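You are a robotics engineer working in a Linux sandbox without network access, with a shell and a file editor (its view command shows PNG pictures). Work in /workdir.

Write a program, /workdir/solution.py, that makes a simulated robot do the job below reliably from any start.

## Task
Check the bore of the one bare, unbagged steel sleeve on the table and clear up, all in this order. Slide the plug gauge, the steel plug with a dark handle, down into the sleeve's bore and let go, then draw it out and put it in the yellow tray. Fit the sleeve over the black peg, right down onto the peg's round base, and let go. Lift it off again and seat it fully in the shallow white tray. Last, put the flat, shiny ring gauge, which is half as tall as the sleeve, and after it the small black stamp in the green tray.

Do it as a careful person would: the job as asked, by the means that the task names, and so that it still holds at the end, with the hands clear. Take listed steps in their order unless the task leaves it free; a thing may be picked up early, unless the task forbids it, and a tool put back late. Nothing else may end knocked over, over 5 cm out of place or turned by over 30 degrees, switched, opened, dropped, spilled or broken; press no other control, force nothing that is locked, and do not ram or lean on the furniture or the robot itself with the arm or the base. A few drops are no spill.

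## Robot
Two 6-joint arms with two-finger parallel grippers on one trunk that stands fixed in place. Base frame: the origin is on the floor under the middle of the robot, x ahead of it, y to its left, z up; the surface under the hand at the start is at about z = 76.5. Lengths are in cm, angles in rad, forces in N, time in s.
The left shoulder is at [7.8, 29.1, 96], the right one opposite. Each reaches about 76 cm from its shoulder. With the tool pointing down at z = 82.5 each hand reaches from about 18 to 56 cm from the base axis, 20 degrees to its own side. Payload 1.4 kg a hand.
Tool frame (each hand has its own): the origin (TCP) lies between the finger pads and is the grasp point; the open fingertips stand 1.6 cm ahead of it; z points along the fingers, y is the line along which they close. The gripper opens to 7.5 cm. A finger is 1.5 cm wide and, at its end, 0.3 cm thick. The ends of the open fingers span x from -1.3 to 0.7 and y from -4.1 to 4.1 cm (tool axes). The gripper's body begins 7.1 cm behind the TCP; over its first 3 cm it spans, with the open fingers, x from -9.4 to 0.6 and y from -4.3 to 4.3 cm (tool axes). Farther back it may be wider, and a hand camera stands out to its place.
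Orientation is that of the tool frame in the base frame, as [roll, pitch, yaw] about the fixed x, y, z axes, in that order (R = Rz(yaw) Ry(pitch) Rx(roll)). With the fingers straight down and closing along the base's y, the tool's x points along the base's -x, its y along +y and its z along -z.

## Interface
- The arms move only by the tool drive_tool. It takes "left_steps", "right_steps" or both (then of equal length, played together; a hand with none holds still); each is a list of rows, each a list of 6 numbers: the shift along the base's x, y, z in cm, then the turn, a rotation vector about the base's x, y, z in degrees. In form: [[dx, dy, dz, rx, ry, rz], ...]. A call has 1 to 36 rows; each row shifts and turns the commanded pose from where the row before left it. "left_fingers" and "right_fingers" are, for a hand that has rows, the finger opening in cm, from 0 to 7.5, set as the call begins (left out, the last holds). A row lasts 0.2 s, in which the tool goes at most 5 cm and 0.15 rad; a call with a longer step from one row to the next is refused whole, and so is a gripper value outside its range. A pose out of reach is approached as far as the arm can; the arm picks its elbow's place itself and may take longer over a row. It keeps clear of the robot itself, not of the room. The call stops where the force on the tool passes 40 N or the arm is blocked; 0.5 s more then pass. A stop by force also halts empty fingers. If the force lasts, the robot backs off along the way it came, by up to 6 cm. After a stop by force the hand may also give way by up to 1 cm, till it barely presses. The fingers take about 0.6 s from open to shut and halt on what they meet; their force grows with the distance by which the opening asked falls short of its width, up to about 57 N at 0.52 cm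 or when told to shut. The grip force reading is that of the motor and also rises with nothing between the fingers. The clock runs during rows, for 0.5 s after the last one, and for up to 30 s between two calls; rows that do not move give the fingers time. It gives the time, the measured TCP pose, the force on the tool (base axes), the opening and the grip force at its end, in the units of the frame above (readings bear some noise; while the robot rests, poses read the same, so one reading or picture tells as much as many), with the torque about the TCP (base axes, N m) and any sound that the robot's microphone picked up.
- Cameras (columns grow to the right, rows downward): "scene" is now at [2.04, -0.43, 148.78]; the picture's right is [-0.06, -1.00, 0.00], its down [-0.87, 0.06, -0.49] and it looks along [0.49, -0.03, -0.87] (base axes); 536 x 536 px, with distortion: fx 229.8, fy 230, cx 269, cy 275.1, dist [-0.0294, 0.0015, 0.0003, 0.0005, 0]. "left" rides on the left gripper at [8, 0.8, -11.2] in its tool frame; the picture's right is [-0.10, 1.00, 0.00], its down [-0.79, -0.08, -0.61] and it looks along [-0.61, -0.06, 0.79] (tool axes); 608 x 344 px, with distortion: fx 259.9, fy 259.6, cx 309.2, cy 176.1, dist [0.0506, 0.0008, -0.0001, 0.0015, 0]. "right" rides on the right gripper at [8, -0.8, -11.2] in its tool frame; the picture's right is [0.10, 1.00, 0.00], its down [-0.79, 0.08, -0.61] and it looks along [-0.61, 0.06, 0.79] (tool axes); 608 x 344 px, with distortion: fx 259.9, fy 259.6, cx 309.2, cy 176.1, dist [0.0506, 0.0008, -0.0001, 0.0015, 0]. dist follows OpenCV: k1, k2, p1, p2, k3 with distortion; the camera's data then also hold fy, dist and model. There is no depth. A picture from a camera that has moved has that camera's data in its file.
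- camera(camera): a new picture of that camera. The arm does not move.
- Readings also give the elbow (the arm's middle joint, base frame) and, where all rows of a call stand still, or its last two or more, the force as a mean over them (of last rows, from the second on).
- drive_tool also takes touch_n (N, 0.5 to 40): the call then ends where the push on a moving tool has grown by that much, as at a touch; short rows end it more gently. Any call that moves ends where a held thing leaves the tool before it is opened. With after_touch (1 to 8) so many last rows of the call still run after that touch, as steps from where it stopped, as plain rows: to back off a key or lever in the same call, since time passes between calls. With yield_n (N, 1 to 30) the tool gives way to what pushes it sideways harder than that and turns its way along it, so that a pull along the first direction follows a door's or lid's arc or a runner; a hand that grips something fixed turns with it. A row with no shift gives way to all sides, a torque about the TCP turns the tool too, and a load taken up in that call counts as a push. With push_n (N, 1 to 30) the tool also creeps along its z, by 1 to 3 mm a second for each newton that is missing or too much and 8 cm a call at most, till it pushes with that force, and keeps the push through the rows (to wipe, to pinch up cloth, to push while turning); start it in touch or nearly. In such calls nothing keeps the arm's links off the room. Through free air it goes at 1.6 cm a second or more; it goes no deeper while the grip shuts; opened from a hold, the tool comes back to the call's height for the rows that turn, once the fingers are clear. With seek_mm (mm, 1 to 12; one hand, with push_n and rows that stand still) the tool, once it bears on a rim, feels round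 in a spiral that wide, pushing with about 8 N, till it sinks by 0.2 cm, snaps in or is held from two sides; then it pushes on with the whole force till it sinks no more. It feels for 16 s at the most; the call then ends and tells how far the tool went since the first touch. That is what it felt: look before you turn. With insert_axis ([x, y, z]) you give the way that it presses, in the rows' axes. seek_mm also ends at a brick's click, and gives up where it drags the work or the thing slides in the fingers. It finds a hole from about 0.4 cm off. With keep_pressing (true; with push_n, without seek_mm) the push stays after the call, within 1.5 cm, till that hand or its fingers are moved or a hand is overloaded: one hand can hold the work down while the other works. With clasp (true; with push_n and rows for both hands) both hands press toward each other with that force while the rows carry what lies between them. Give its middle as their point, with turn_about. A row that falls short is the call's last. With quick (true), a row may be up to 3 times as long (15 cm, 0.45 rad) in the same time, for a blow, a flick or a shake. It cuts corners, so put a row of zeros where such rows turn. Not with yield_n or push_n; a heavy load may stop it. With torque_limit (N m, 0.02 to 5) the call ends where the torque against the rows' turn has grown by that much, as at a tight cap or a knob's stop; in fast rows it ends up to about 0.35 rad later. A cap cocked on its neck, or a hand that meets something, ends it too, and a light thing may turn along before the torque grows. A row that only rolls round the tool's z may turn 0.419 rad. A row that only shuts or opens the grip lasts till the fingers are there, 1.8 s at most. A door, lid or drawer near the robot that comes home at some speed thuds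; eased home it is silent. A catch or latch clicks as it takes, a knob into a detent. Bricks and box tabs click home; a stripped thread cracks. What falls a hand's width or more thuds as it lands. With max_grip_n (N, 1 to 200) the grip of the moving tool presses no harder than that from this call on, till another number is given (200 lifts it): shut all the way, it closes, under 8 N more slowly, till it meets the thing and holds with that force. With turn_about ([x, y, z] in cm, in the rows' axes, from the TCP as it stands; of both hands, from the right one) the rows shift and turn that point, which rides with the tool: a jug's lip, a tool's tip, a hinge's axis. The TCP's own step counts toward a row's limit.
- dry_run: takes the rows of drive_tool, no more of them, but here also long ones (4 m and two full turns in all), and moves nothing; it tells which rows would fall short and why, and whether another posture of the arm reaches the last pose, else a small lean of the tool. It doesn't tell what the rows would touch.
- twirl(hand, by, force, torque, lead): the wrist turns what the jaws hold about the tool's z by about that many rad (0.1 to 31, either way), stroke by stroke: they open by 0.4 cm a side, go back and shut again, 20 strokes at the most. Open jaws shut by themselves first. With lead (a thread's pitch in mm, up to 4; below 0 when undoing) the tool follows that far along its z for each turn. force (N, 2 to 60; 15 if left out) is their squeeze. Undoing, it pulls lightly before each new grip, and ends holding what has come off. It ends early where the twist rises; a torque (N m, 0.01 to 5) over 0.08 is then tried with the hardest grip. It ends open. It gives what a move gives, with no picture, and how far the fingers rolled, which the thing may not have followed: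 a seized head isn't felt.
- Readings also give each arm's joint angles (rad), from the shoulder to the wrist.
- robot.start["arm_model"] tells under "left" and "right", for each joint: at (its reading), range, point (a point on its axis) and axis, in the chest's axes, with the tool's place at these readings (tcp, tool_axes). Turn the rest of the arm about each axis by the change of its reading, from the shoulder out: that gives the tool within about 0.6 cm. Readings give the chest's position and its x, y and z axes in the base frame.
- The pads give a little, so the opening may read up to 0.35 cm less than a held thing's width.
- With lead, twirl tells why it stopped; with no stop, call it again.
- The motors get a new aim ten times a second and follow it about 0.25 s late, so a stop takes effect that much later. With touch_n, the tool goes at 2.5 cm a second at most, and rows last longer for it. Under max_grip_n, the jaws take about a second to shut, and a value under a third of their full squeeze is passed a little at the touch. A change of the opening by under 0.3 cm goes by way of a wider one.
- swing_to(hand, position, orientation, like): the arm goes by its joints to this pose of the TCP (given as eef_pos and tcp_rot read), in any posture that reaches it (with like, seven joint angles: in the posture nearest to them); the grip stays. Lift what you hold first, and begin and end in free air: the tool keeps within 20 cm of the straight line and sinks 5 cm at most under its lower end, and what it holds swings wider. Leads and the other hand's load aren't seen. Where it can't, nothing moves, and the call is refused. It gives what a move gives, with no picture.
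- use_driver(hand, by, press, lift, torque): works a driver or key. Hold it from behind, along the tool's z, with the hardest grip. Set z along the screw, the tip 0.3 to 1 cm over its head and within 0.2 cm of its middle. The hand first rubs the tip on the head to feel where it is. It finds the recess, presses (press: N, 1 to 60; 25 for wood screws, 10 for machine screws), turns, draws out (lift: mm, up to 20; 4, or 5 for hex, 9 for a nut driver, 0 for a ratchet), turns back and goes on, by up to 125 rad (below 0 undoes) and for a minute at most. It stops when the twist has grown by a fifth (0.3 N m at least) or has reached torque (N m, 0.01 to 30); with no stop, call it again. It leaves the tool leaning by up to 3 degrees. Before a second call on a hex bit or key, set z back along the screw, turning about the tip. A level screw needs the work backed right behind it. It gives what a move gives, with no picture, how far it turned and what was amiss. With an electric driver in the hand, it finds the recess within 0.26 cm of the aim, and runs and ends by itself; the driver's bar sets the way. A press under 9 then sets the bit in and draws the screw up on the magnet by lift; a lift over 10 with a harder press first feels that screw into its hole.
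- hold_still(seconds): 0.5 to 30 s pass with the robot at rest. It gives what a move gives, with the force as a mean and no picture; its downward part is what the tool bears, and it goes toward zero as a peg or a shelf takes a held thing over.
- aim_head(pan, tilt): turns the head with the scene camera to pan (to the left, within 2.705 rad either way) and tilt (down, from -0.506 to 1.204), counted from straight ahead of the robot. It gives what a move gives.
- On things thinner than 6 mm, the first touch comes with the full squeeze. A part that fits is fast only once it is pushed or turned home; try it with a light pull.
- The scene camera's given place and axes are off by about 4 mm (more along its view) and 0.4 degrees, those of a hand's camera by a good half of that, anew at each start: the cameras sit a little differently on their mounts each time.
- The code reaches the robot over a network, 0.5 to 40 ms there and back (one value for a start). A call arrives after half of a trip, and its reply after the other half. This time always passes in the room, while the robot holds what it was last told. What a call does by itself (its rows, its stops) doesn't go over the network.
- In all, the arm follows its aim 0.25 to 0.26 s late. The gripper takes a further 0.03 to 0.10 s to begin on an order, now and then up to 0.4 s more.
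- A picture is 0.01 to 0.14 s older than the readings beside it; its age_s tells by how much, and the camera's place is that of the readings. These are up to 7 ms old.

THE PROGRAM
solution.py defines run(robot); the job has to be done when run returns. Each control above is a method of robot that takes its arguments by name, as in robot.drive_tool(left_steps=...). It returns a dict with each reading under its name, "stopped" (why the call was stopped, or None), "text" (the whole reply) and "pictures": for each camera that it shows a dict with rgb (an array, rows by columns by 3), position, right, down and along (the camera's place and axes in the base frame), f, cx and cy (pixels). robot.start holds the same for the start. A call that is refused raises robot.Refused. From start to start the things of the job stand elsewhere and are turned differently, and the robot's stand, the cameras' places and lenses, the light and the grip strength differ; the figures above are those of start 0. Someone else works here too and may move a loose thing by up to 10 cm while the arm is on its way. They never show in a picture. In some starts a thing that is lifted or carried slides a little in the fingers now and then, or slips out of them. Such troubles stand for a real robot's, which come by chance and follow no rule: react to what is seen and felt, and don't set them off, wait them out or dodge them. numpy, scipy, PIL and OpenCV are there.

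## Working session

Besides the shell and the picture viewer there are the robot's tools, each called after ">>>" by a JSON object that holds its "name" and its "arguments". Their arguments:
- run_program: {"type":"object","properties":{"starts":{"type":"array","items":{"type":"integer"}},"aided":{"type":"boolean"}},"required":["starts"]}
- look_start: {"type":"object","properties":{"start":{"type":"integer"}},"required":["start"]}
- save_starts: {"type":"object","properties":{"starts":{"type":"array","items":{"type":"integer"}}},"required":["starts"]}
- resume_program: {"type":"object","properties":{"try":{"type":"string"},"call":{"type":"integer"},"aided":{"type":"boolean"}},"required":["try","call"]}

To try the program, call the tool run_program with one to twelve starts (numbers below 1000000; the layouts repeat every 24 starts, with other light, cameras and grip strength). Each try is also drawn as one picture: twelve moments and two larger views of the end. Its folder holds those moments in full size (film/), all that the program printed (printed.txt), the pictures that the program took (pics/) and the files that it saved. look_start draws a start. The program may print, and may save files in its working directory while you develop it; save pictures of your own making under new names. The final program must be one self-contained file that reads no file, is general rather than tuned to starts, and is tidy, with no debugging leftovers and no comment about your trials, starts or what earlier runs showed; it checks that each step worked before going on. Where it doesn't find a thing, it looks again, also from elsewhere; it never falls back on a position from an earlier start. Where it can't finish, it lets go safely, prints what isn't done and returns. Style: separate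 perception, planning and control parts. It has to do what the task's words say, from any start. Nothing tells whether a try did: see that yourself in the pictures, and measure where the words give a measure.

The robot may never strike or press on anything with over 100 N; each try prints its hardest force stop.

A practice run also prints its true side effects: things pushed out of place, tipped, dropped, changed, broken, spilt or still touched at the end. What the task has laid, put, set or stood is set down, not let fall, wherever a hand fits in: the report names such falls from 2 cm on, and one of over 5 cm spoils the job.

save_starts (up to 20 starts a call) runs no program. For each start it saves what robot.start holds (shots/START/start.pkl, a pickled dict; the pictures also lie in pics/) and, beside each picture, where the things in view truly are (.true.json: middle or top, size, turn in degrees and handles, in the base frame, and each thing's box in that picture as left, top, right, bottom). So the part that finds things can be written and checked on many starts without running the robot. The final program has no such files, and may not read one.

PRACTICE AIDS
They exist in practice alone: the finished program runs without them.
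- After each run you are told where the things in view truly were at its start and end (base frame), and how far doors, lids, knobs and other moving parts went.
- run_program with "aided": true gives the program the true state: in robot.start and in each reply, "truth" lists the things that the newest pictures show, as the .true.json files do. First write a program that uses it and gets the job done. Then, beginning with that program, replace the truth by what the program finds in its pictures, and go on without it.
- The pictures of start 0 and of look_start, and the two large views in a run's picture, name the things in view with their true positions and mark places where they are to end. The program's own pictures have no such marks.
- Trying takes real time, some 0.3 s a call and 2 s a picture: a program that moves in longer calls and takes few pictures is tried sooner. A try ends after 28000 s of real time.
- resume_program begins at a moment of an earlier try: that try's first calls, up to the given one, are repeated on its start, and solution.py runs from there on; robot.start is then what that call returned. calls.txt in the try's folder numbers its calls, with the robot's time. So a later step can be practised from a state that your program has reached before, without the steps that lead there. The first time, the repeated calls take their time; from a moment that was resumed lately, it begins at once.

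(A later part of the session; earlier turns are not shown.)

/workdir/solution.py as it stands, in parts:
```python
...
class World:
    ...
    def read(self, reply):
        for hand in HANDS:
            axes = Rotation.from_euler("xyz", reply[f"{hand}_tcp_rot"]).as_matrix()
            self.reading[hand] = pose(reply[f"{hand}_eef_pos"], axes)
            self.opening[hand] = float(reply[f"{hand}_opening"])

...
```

```bash
cd /workdir && md5sum solution.py dev/old/final_029.py && cat dev/rel.py && ls | head -50 && python dev/rel.py 031
```

```text
800ac70ec21df998d664a50dc1a91a37  solution.py
800ac70ec21df998d664a50dc1a91a37  dev/old/final_029.py
import glob,sys,os,cv2,numpy as np
rows=[]
for d in sorted(glob.glob('/workdir/runs/%s_*'%sys.argv[1]),key=lambda s:int(s.split('start')[1])):
    ps=sorted(glob.glob(d+'/pics/*.png'))[3:]
    pre=[a for a,b in zip(ps,ps[1:]) if 'scene' in b and 'scene' not in a]
    txt=open(d+'/printed.txt').read()
    k1=txt.count('into the sleeve'); k3=k1+txt.count('yellow tray')+txt.count('over the peg')
    pair=[]
    for p in (pre[k1],pre[k3+2]):
        im=cv2.imread(p)[::-1,::-1][100:344,170:440].copy()
        cv2.putText(im,d.split('start')[1],(4,18),0,.6,(255,0,255),2); pair.append(im)
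    rows.append(np.hstack(pair))
while len(rows)%3: rows.append(rows[0]*0)
cv2.imwrite('/workdir/view/a.png',np.vstack([np.hstack(rows[i:i+3]) for i in range(0,len(rows),3)]))
__pycache__
dev
pics
runs
shots
solution.py
src
start0
view
```

View /workdir/view/a.png

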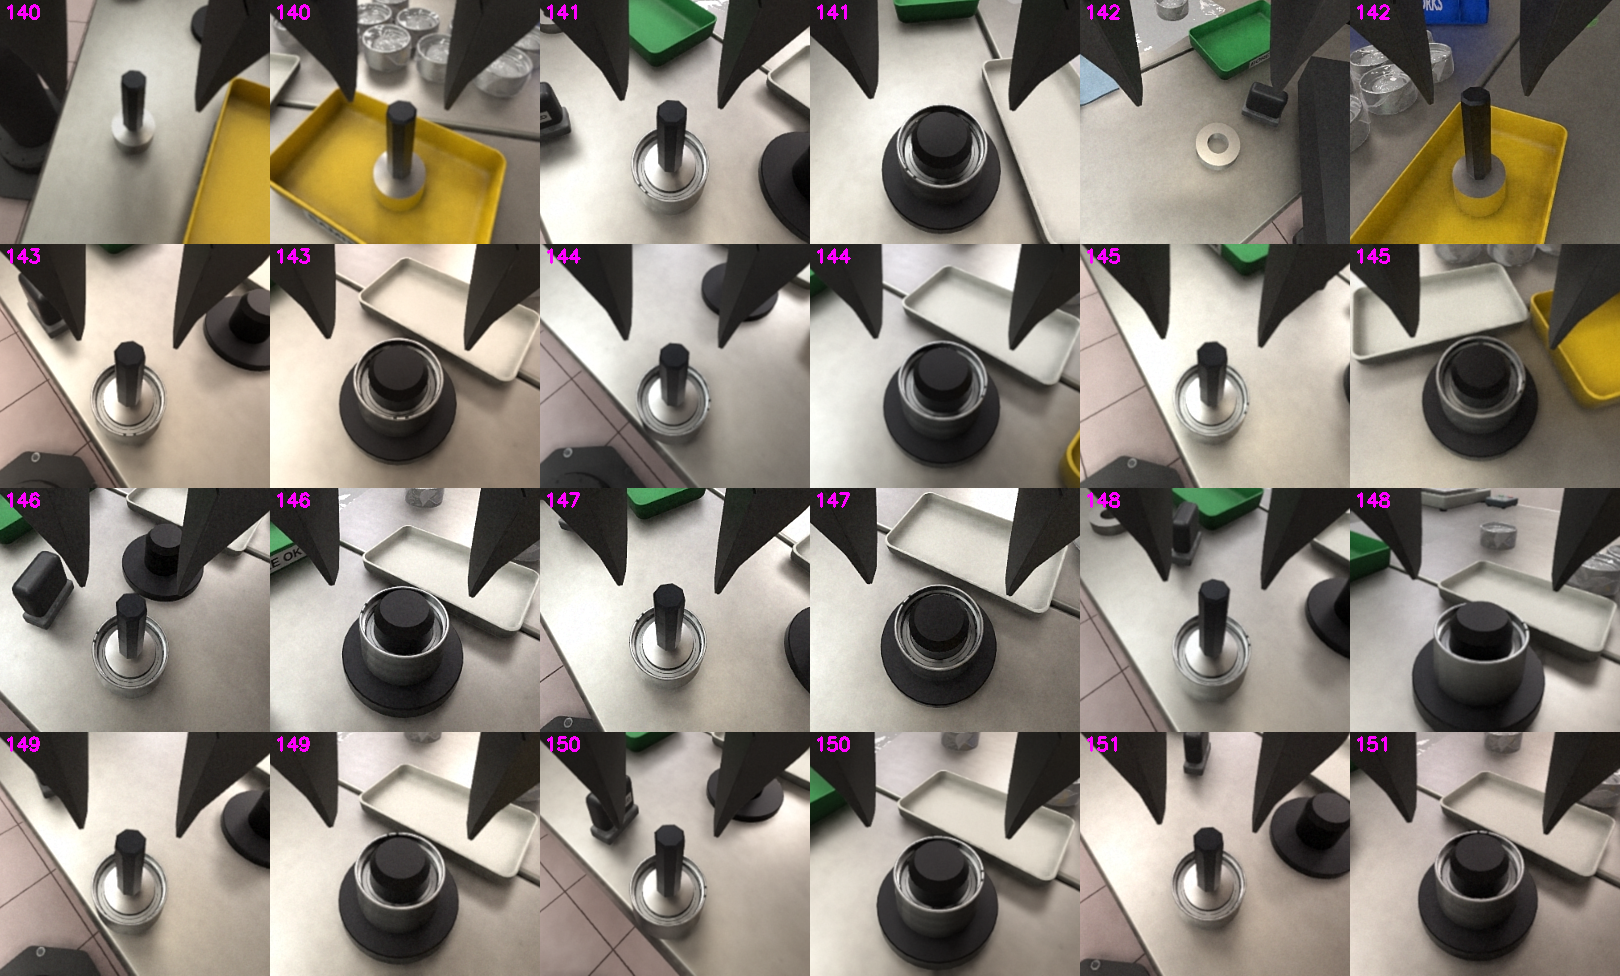

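```bash
cd /workdir && ls runs | tail -30 && for s in 140 142 149; do echo == $s; cat runs/031_start$s/printed.txt; done; cat dev/rel3.py; cat dev/seq.py
```

```text
028_start123
028_start124
028_start125
028_start126
028_start127
029_start128
029_start129
029_start130
029_start131
029_start132
029_start133
029_start134
029_start135
029_start136
029_start137
029_start138
029_start139
030_start133
031_start140
031_start141
031_start142
031_start143
031_start144
031_start145
031_start146
031_start147
031_start148
031_start149
031_start150
031_start151
== 140
Trying to slide the plug gauge into the sleeve: the plug is not where it was.
== 142
== 149
Trying to seat the sleeve in the white tray: the sleeve has slipped out of the fingers.
import glob,cv2,sys,numpy as np
def tile(p):
    im=cv2.imread(p)[::-1,::-1][80:344,144:464].copy(); cv2.putText(im,p.split('/')[-1],(4,18),0,.55,(255,0,255),2); return im
ps=sorted(glob.glob('runs/%s/pics/*.png'%sys.argv[1]))[3:]
print(' '.join(p.split('/')[-1][:5] for p in ps))
t=[tile(a) for a,b in zip(ps,ps[1:]) if 'scene' in b and 'scene' not in a]
while len(t)%5: t.append(t[0]*0)
cv2.imwrite('view/a.png',np.vstack([np.hstack(t[i:i+5]) for i in range(0,len(t),5)]))
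import glob,cv2,sys,numpy as np
run,a,b,cols=sys.argv[1],int(sys.argv[2]),int(sys.argv[3]),int(sys.argv[4])
t=[]
for p in sorted(glob.glob('runs/%s/pics/*.png'%run)):
    n=int(p.split('/')[-1][:3])
    if a<=n<=b:
        im=cv2.imread(p)
        im=cv2.resize(im[90:262,140:444],(608,344)) if 'scene' in p else im[::-1,::-1].copy()
        im=cv2.resize(im,(456,258),interpolation=cv2.INTER_AREA); cv2.putText(im,p.split('/')[-1],(4,18),0,.55,(255,0,255),2); t.append(im)
while len(t)%cols: t.append(t[0]*0)
cv2.imwrite('view/%s.png'%(sys.argv[5] if len(sys.argv)>5 else 'a'),np.vstack([np.hstack(t[i:i+cols]) for i in range(0,len(t),cols)]))
```

```bash
cd /workdir && python dev/rel3.py 031_start140 && cp view/a.png view/b140.png && python dev/rel3.py 031_start142 && cp view/a.png view/b142.png && python dev/seq.py 031_start140 0 30 4 c140 && ls runs/031_start140 && head -50 runs/031_start140/calls.txt | cut -c1-160
```

```text
005_s 006_s 007_s 008_s 011_r 012_s 014_r 017_r 018_s 021_r 026_r 028_r 033_r 035_r 038_r 040_r 042_r 045_r 047_r 050_r 052_r 054_r 057_r 061_r 064_r 066_r 075_r 079_r 083_r 089_r 090_s 092_r 096_r 098_r 105_r 109_r 111_r 113_r 115_r 118_r 120_r 122_r 124_r 127_r 129_r 131_r 133_r 135_r 138_r 141_r 147_r 148_s 151_r 158_r 161_r 166_r 169_r 171_r 173_r 176_r 178_r 180_r 181_r 184_r 188_r 190_r 194_r 199_r 200_s 202_r 204_r 209_r 215_r 223_r 227_r 229_r 231_r 233_r 236_r 238_r 242_r 247_r 248_s 251_l 253_l 256_l 261_l 265_l 267_l 269_l 271_l 274_l 276_l 277_l 280_l 282_l 285_l 291_l 292_s 294_l 298_l 300_l 305_l 307_l 309_l 311_l 313_l 315_l 316_l 318_l 321_l 325_l 330_l 332_s
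005_s 006_s 007_s 012_s 013_l 014_s 019_l 022_l 025_l 030_l 032_l 034_l 037_l 039_l 041_l 044_l 046_l 048_l 049_l 053_l 056_l 063_l 070_l 071_s 073_l 077_l 079_l 085_l 088_l 090_l 092_l 094_l 097_l 099_l 101_l 102_l 104_l 110_l 113_l 119_l 120_s 123_l 128_l 130_l 135_l 138_l 140_l 142_l 145_l 146_l 148_l 152_l 155_l 161_l 162_s 164_l 170_l 172_l 179_l 182_l 184_l 186_l 188_l 190_l 193_l 195_l 198_l 204_l 205_s 207_l 212_l 217_l 221_l 224_l 226_l 229_l 231_l 233_l 235_l 237_l 239_l 241_l 243_l 246_l 249_l 254_l 255_s 257_l 260_l 262_l 267_l 269_l 271_l 273_l 275_l 277_l 278_l 280_l 282_l 286_l 291_l 293_s
calls.txt
film
film.png
pics
printed.txt
solution.py
1 0.9 s drive_tool
2 4.9 s drive_tool
3 8.6 s drive_tool
4 8.6 s camera
5 14.6 s camera
6 15.4 s camera
7 19.9 s camera
8 25.2 s drive_tool
9 25.2 s camera
10 27.5 s camera
11 29.3 s drive_tool
12 29.3 s camera
13 34.6 s drive_tool
14 34.6 s camera
15 35.4 s camera
16 41.2 s drive_tool
17 41.3 s camera
18 43.6 s drive_tool
19 45.5 s drive_tool
20 46.4 s drive_tool
21 46.4 s camera
22 49.1 s drive_tool
23 49.1 s camera
24 50.8 s drive_tool
25 52.2 s drive_tool
26 54.7 s drive_tool
27 54.7 s camera
28 56.8 s drive_tool
29 56.8 s camera
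30 59.0 s drive_tool
31 59.0 s camera
32 61.0 s drive_tool
33 61.0 s camera
34 63.2 s drive_tool
35 63.2 s camera
36 65.6 s drive_tool
37 65.7 s camera
38 68.1 s drive_tool
39 68.1 s camera
40 70.6 s drive_tool
41 70.7 s camera
42 72.8 s drive_tool
43 72.8 s camera
44 75.0 s drive_tool
45 75.0 s camera
46 76.7 s drive_tool
47 76.7 s camera
48 78.7 s drive_tool
49 79.7 s drive_tool
50 80.6 s drive_tool
```

View /workdir/view/b140.png

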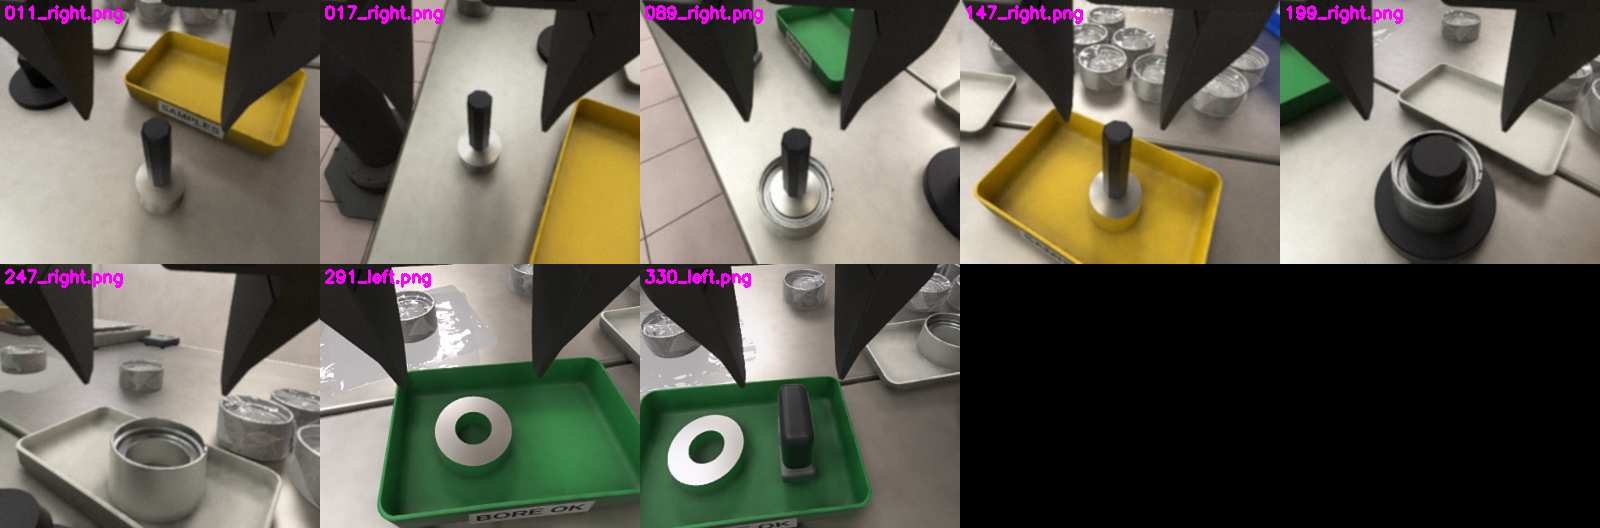

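View /workdir/view/b142.png

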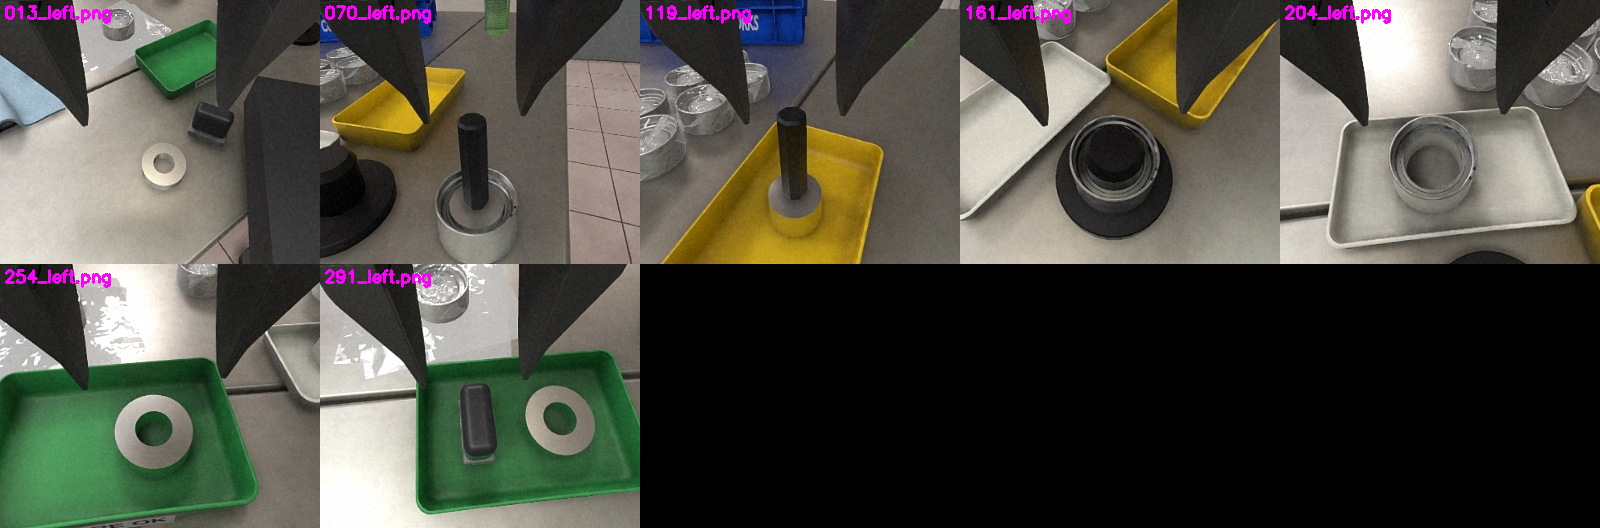

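View /workdir/view/c140.png

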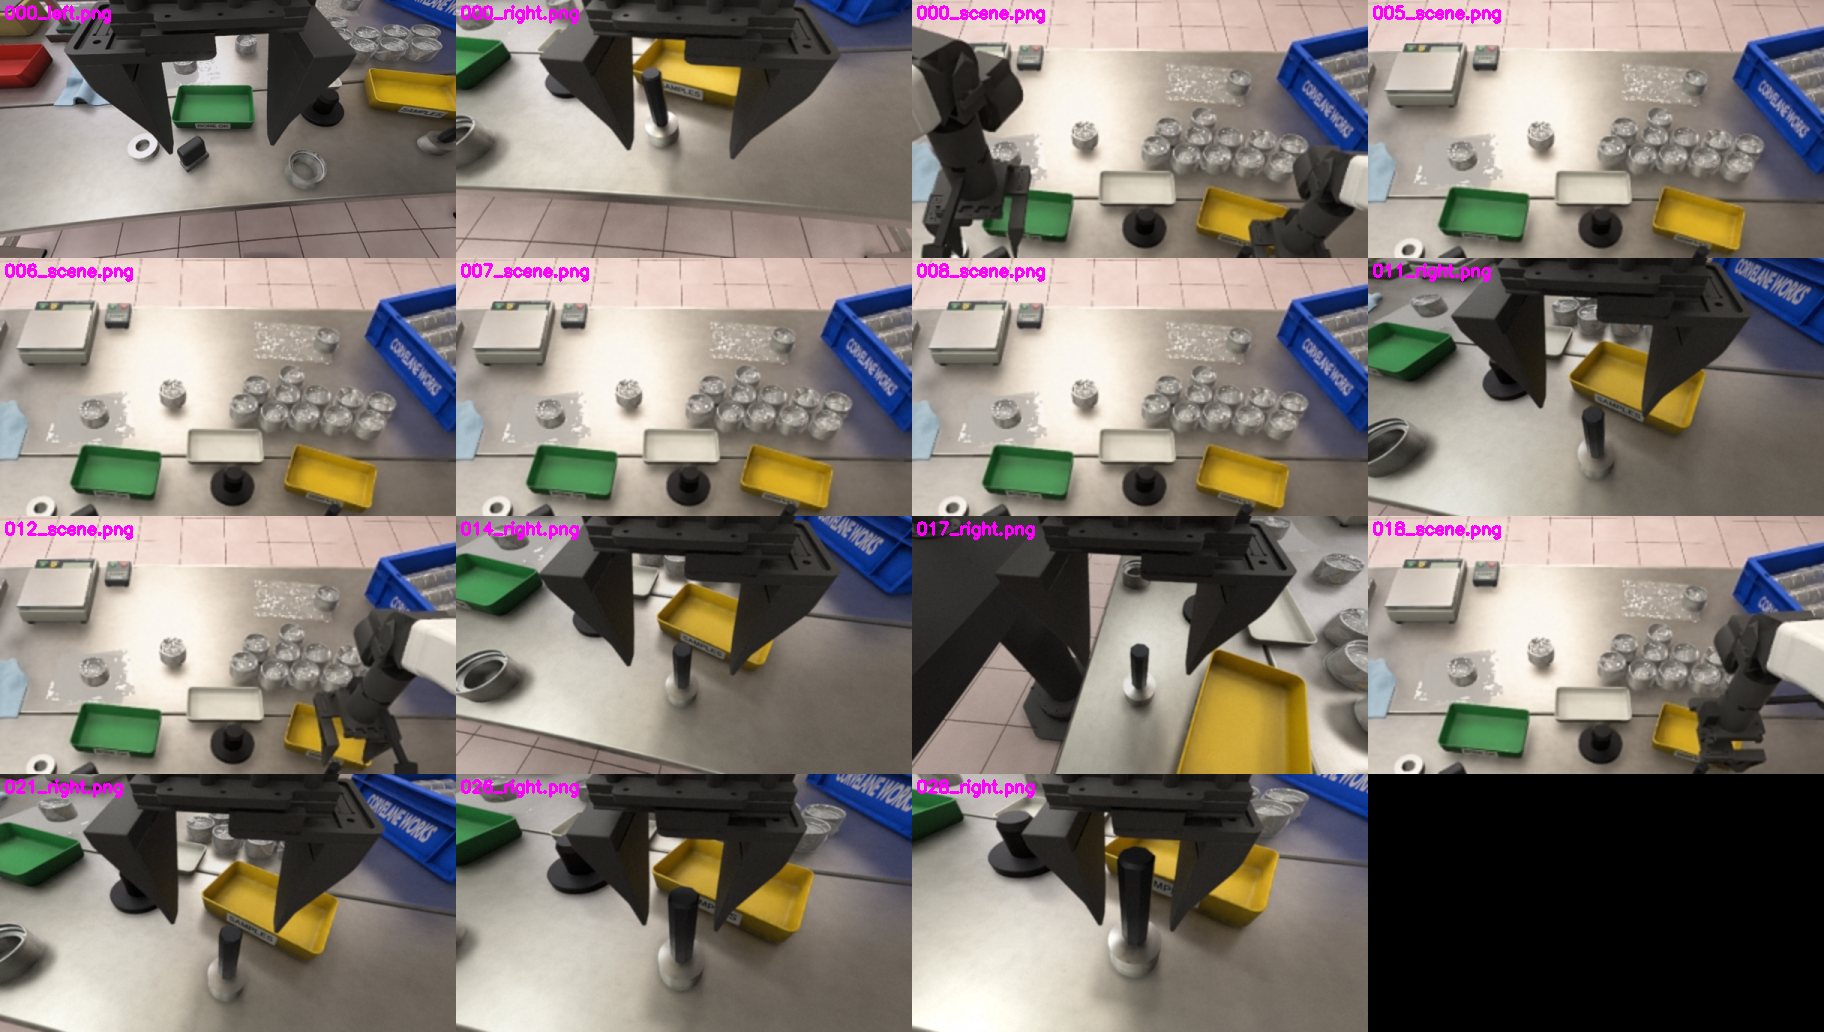

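```bash
cd /workdir && md5sum solution.py runs/031_start1*/solution.py runs/029_start1*/solution.py | awk '{print $1}' | sort | uniq -c && wc -l solution.py && python -c "import ast;ast.parse(open('solution.py').read());print('parses')" && grep -nE "open\(|imread|imwrite|pickle|truth|np\.load|np\.save|start ?[0-9]|trial|debug|TODO" solution.py; grep -nE "^(import|from) |print\(" solution.py; for d in runs/029_start* runs/031_start*; do [ -s $d/printed.txt ] && { echo "== $d"; cat $d/printed.txt; }; done
```

```text
     25 800ac70ec21df998d664a50dc1a91a37
2024 solution.py
parses
6:from contextlib import suppress
7:from dataclasses import dataclass
8:from functools import partial
10:import cv2
11:import numpy as np
12:from scipy.spatial import ConvexHull
13:from scipy.spatial.transform import Rotation
1960:                print(f"Trying to {words}: {trouble}.")
2016:            print(f"Cannot go on: {trouble}.")
2020:            print(f"Not done: {words}.")
== runs/029_start129
Trying to slide the plug gauge into the sleeve: the plug has slid in the fingers.
Trying to put the plug gauge in the yellow tray: the plug has slid in the fingers.
Trying to seat the sleeve in the white tray: the sleeve has slipped out of the fingers.
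Trying to put the ring gauge in the green tray: the ring has been moved.
== runs/029_start130
Trying to slide the plug gauge into the sleeve: the plug has slid in the fingers.
== runs/029_start133
Trying to put the ring gauge in the green tray: the green tray is not where it was.
== runs/029_start135
Trying to slide the plug gauge into the sleeve: the plug has slipped out of the fingers.
Trying to put the stamp in the green tray: the stamp has slid in the fingers.
== runs/029_start137
Trying to seat the sleeve in the white tray: the sleeve has slipped out of the fingers.
== runs/029_start139
Trying to put the ring gauge in the green tray: the ring has been moved.
== runs/031_start140
Trying to slide the plug gauge into the sleeve: the plug is not where it was.
== runs/031_start147
Trying to put the ring gauge in the green tray: the ring has been moved.
== runs/031_start149
Trying to seat the sleeve in the white tray: the sleeve has slipped out of the fingers.
```

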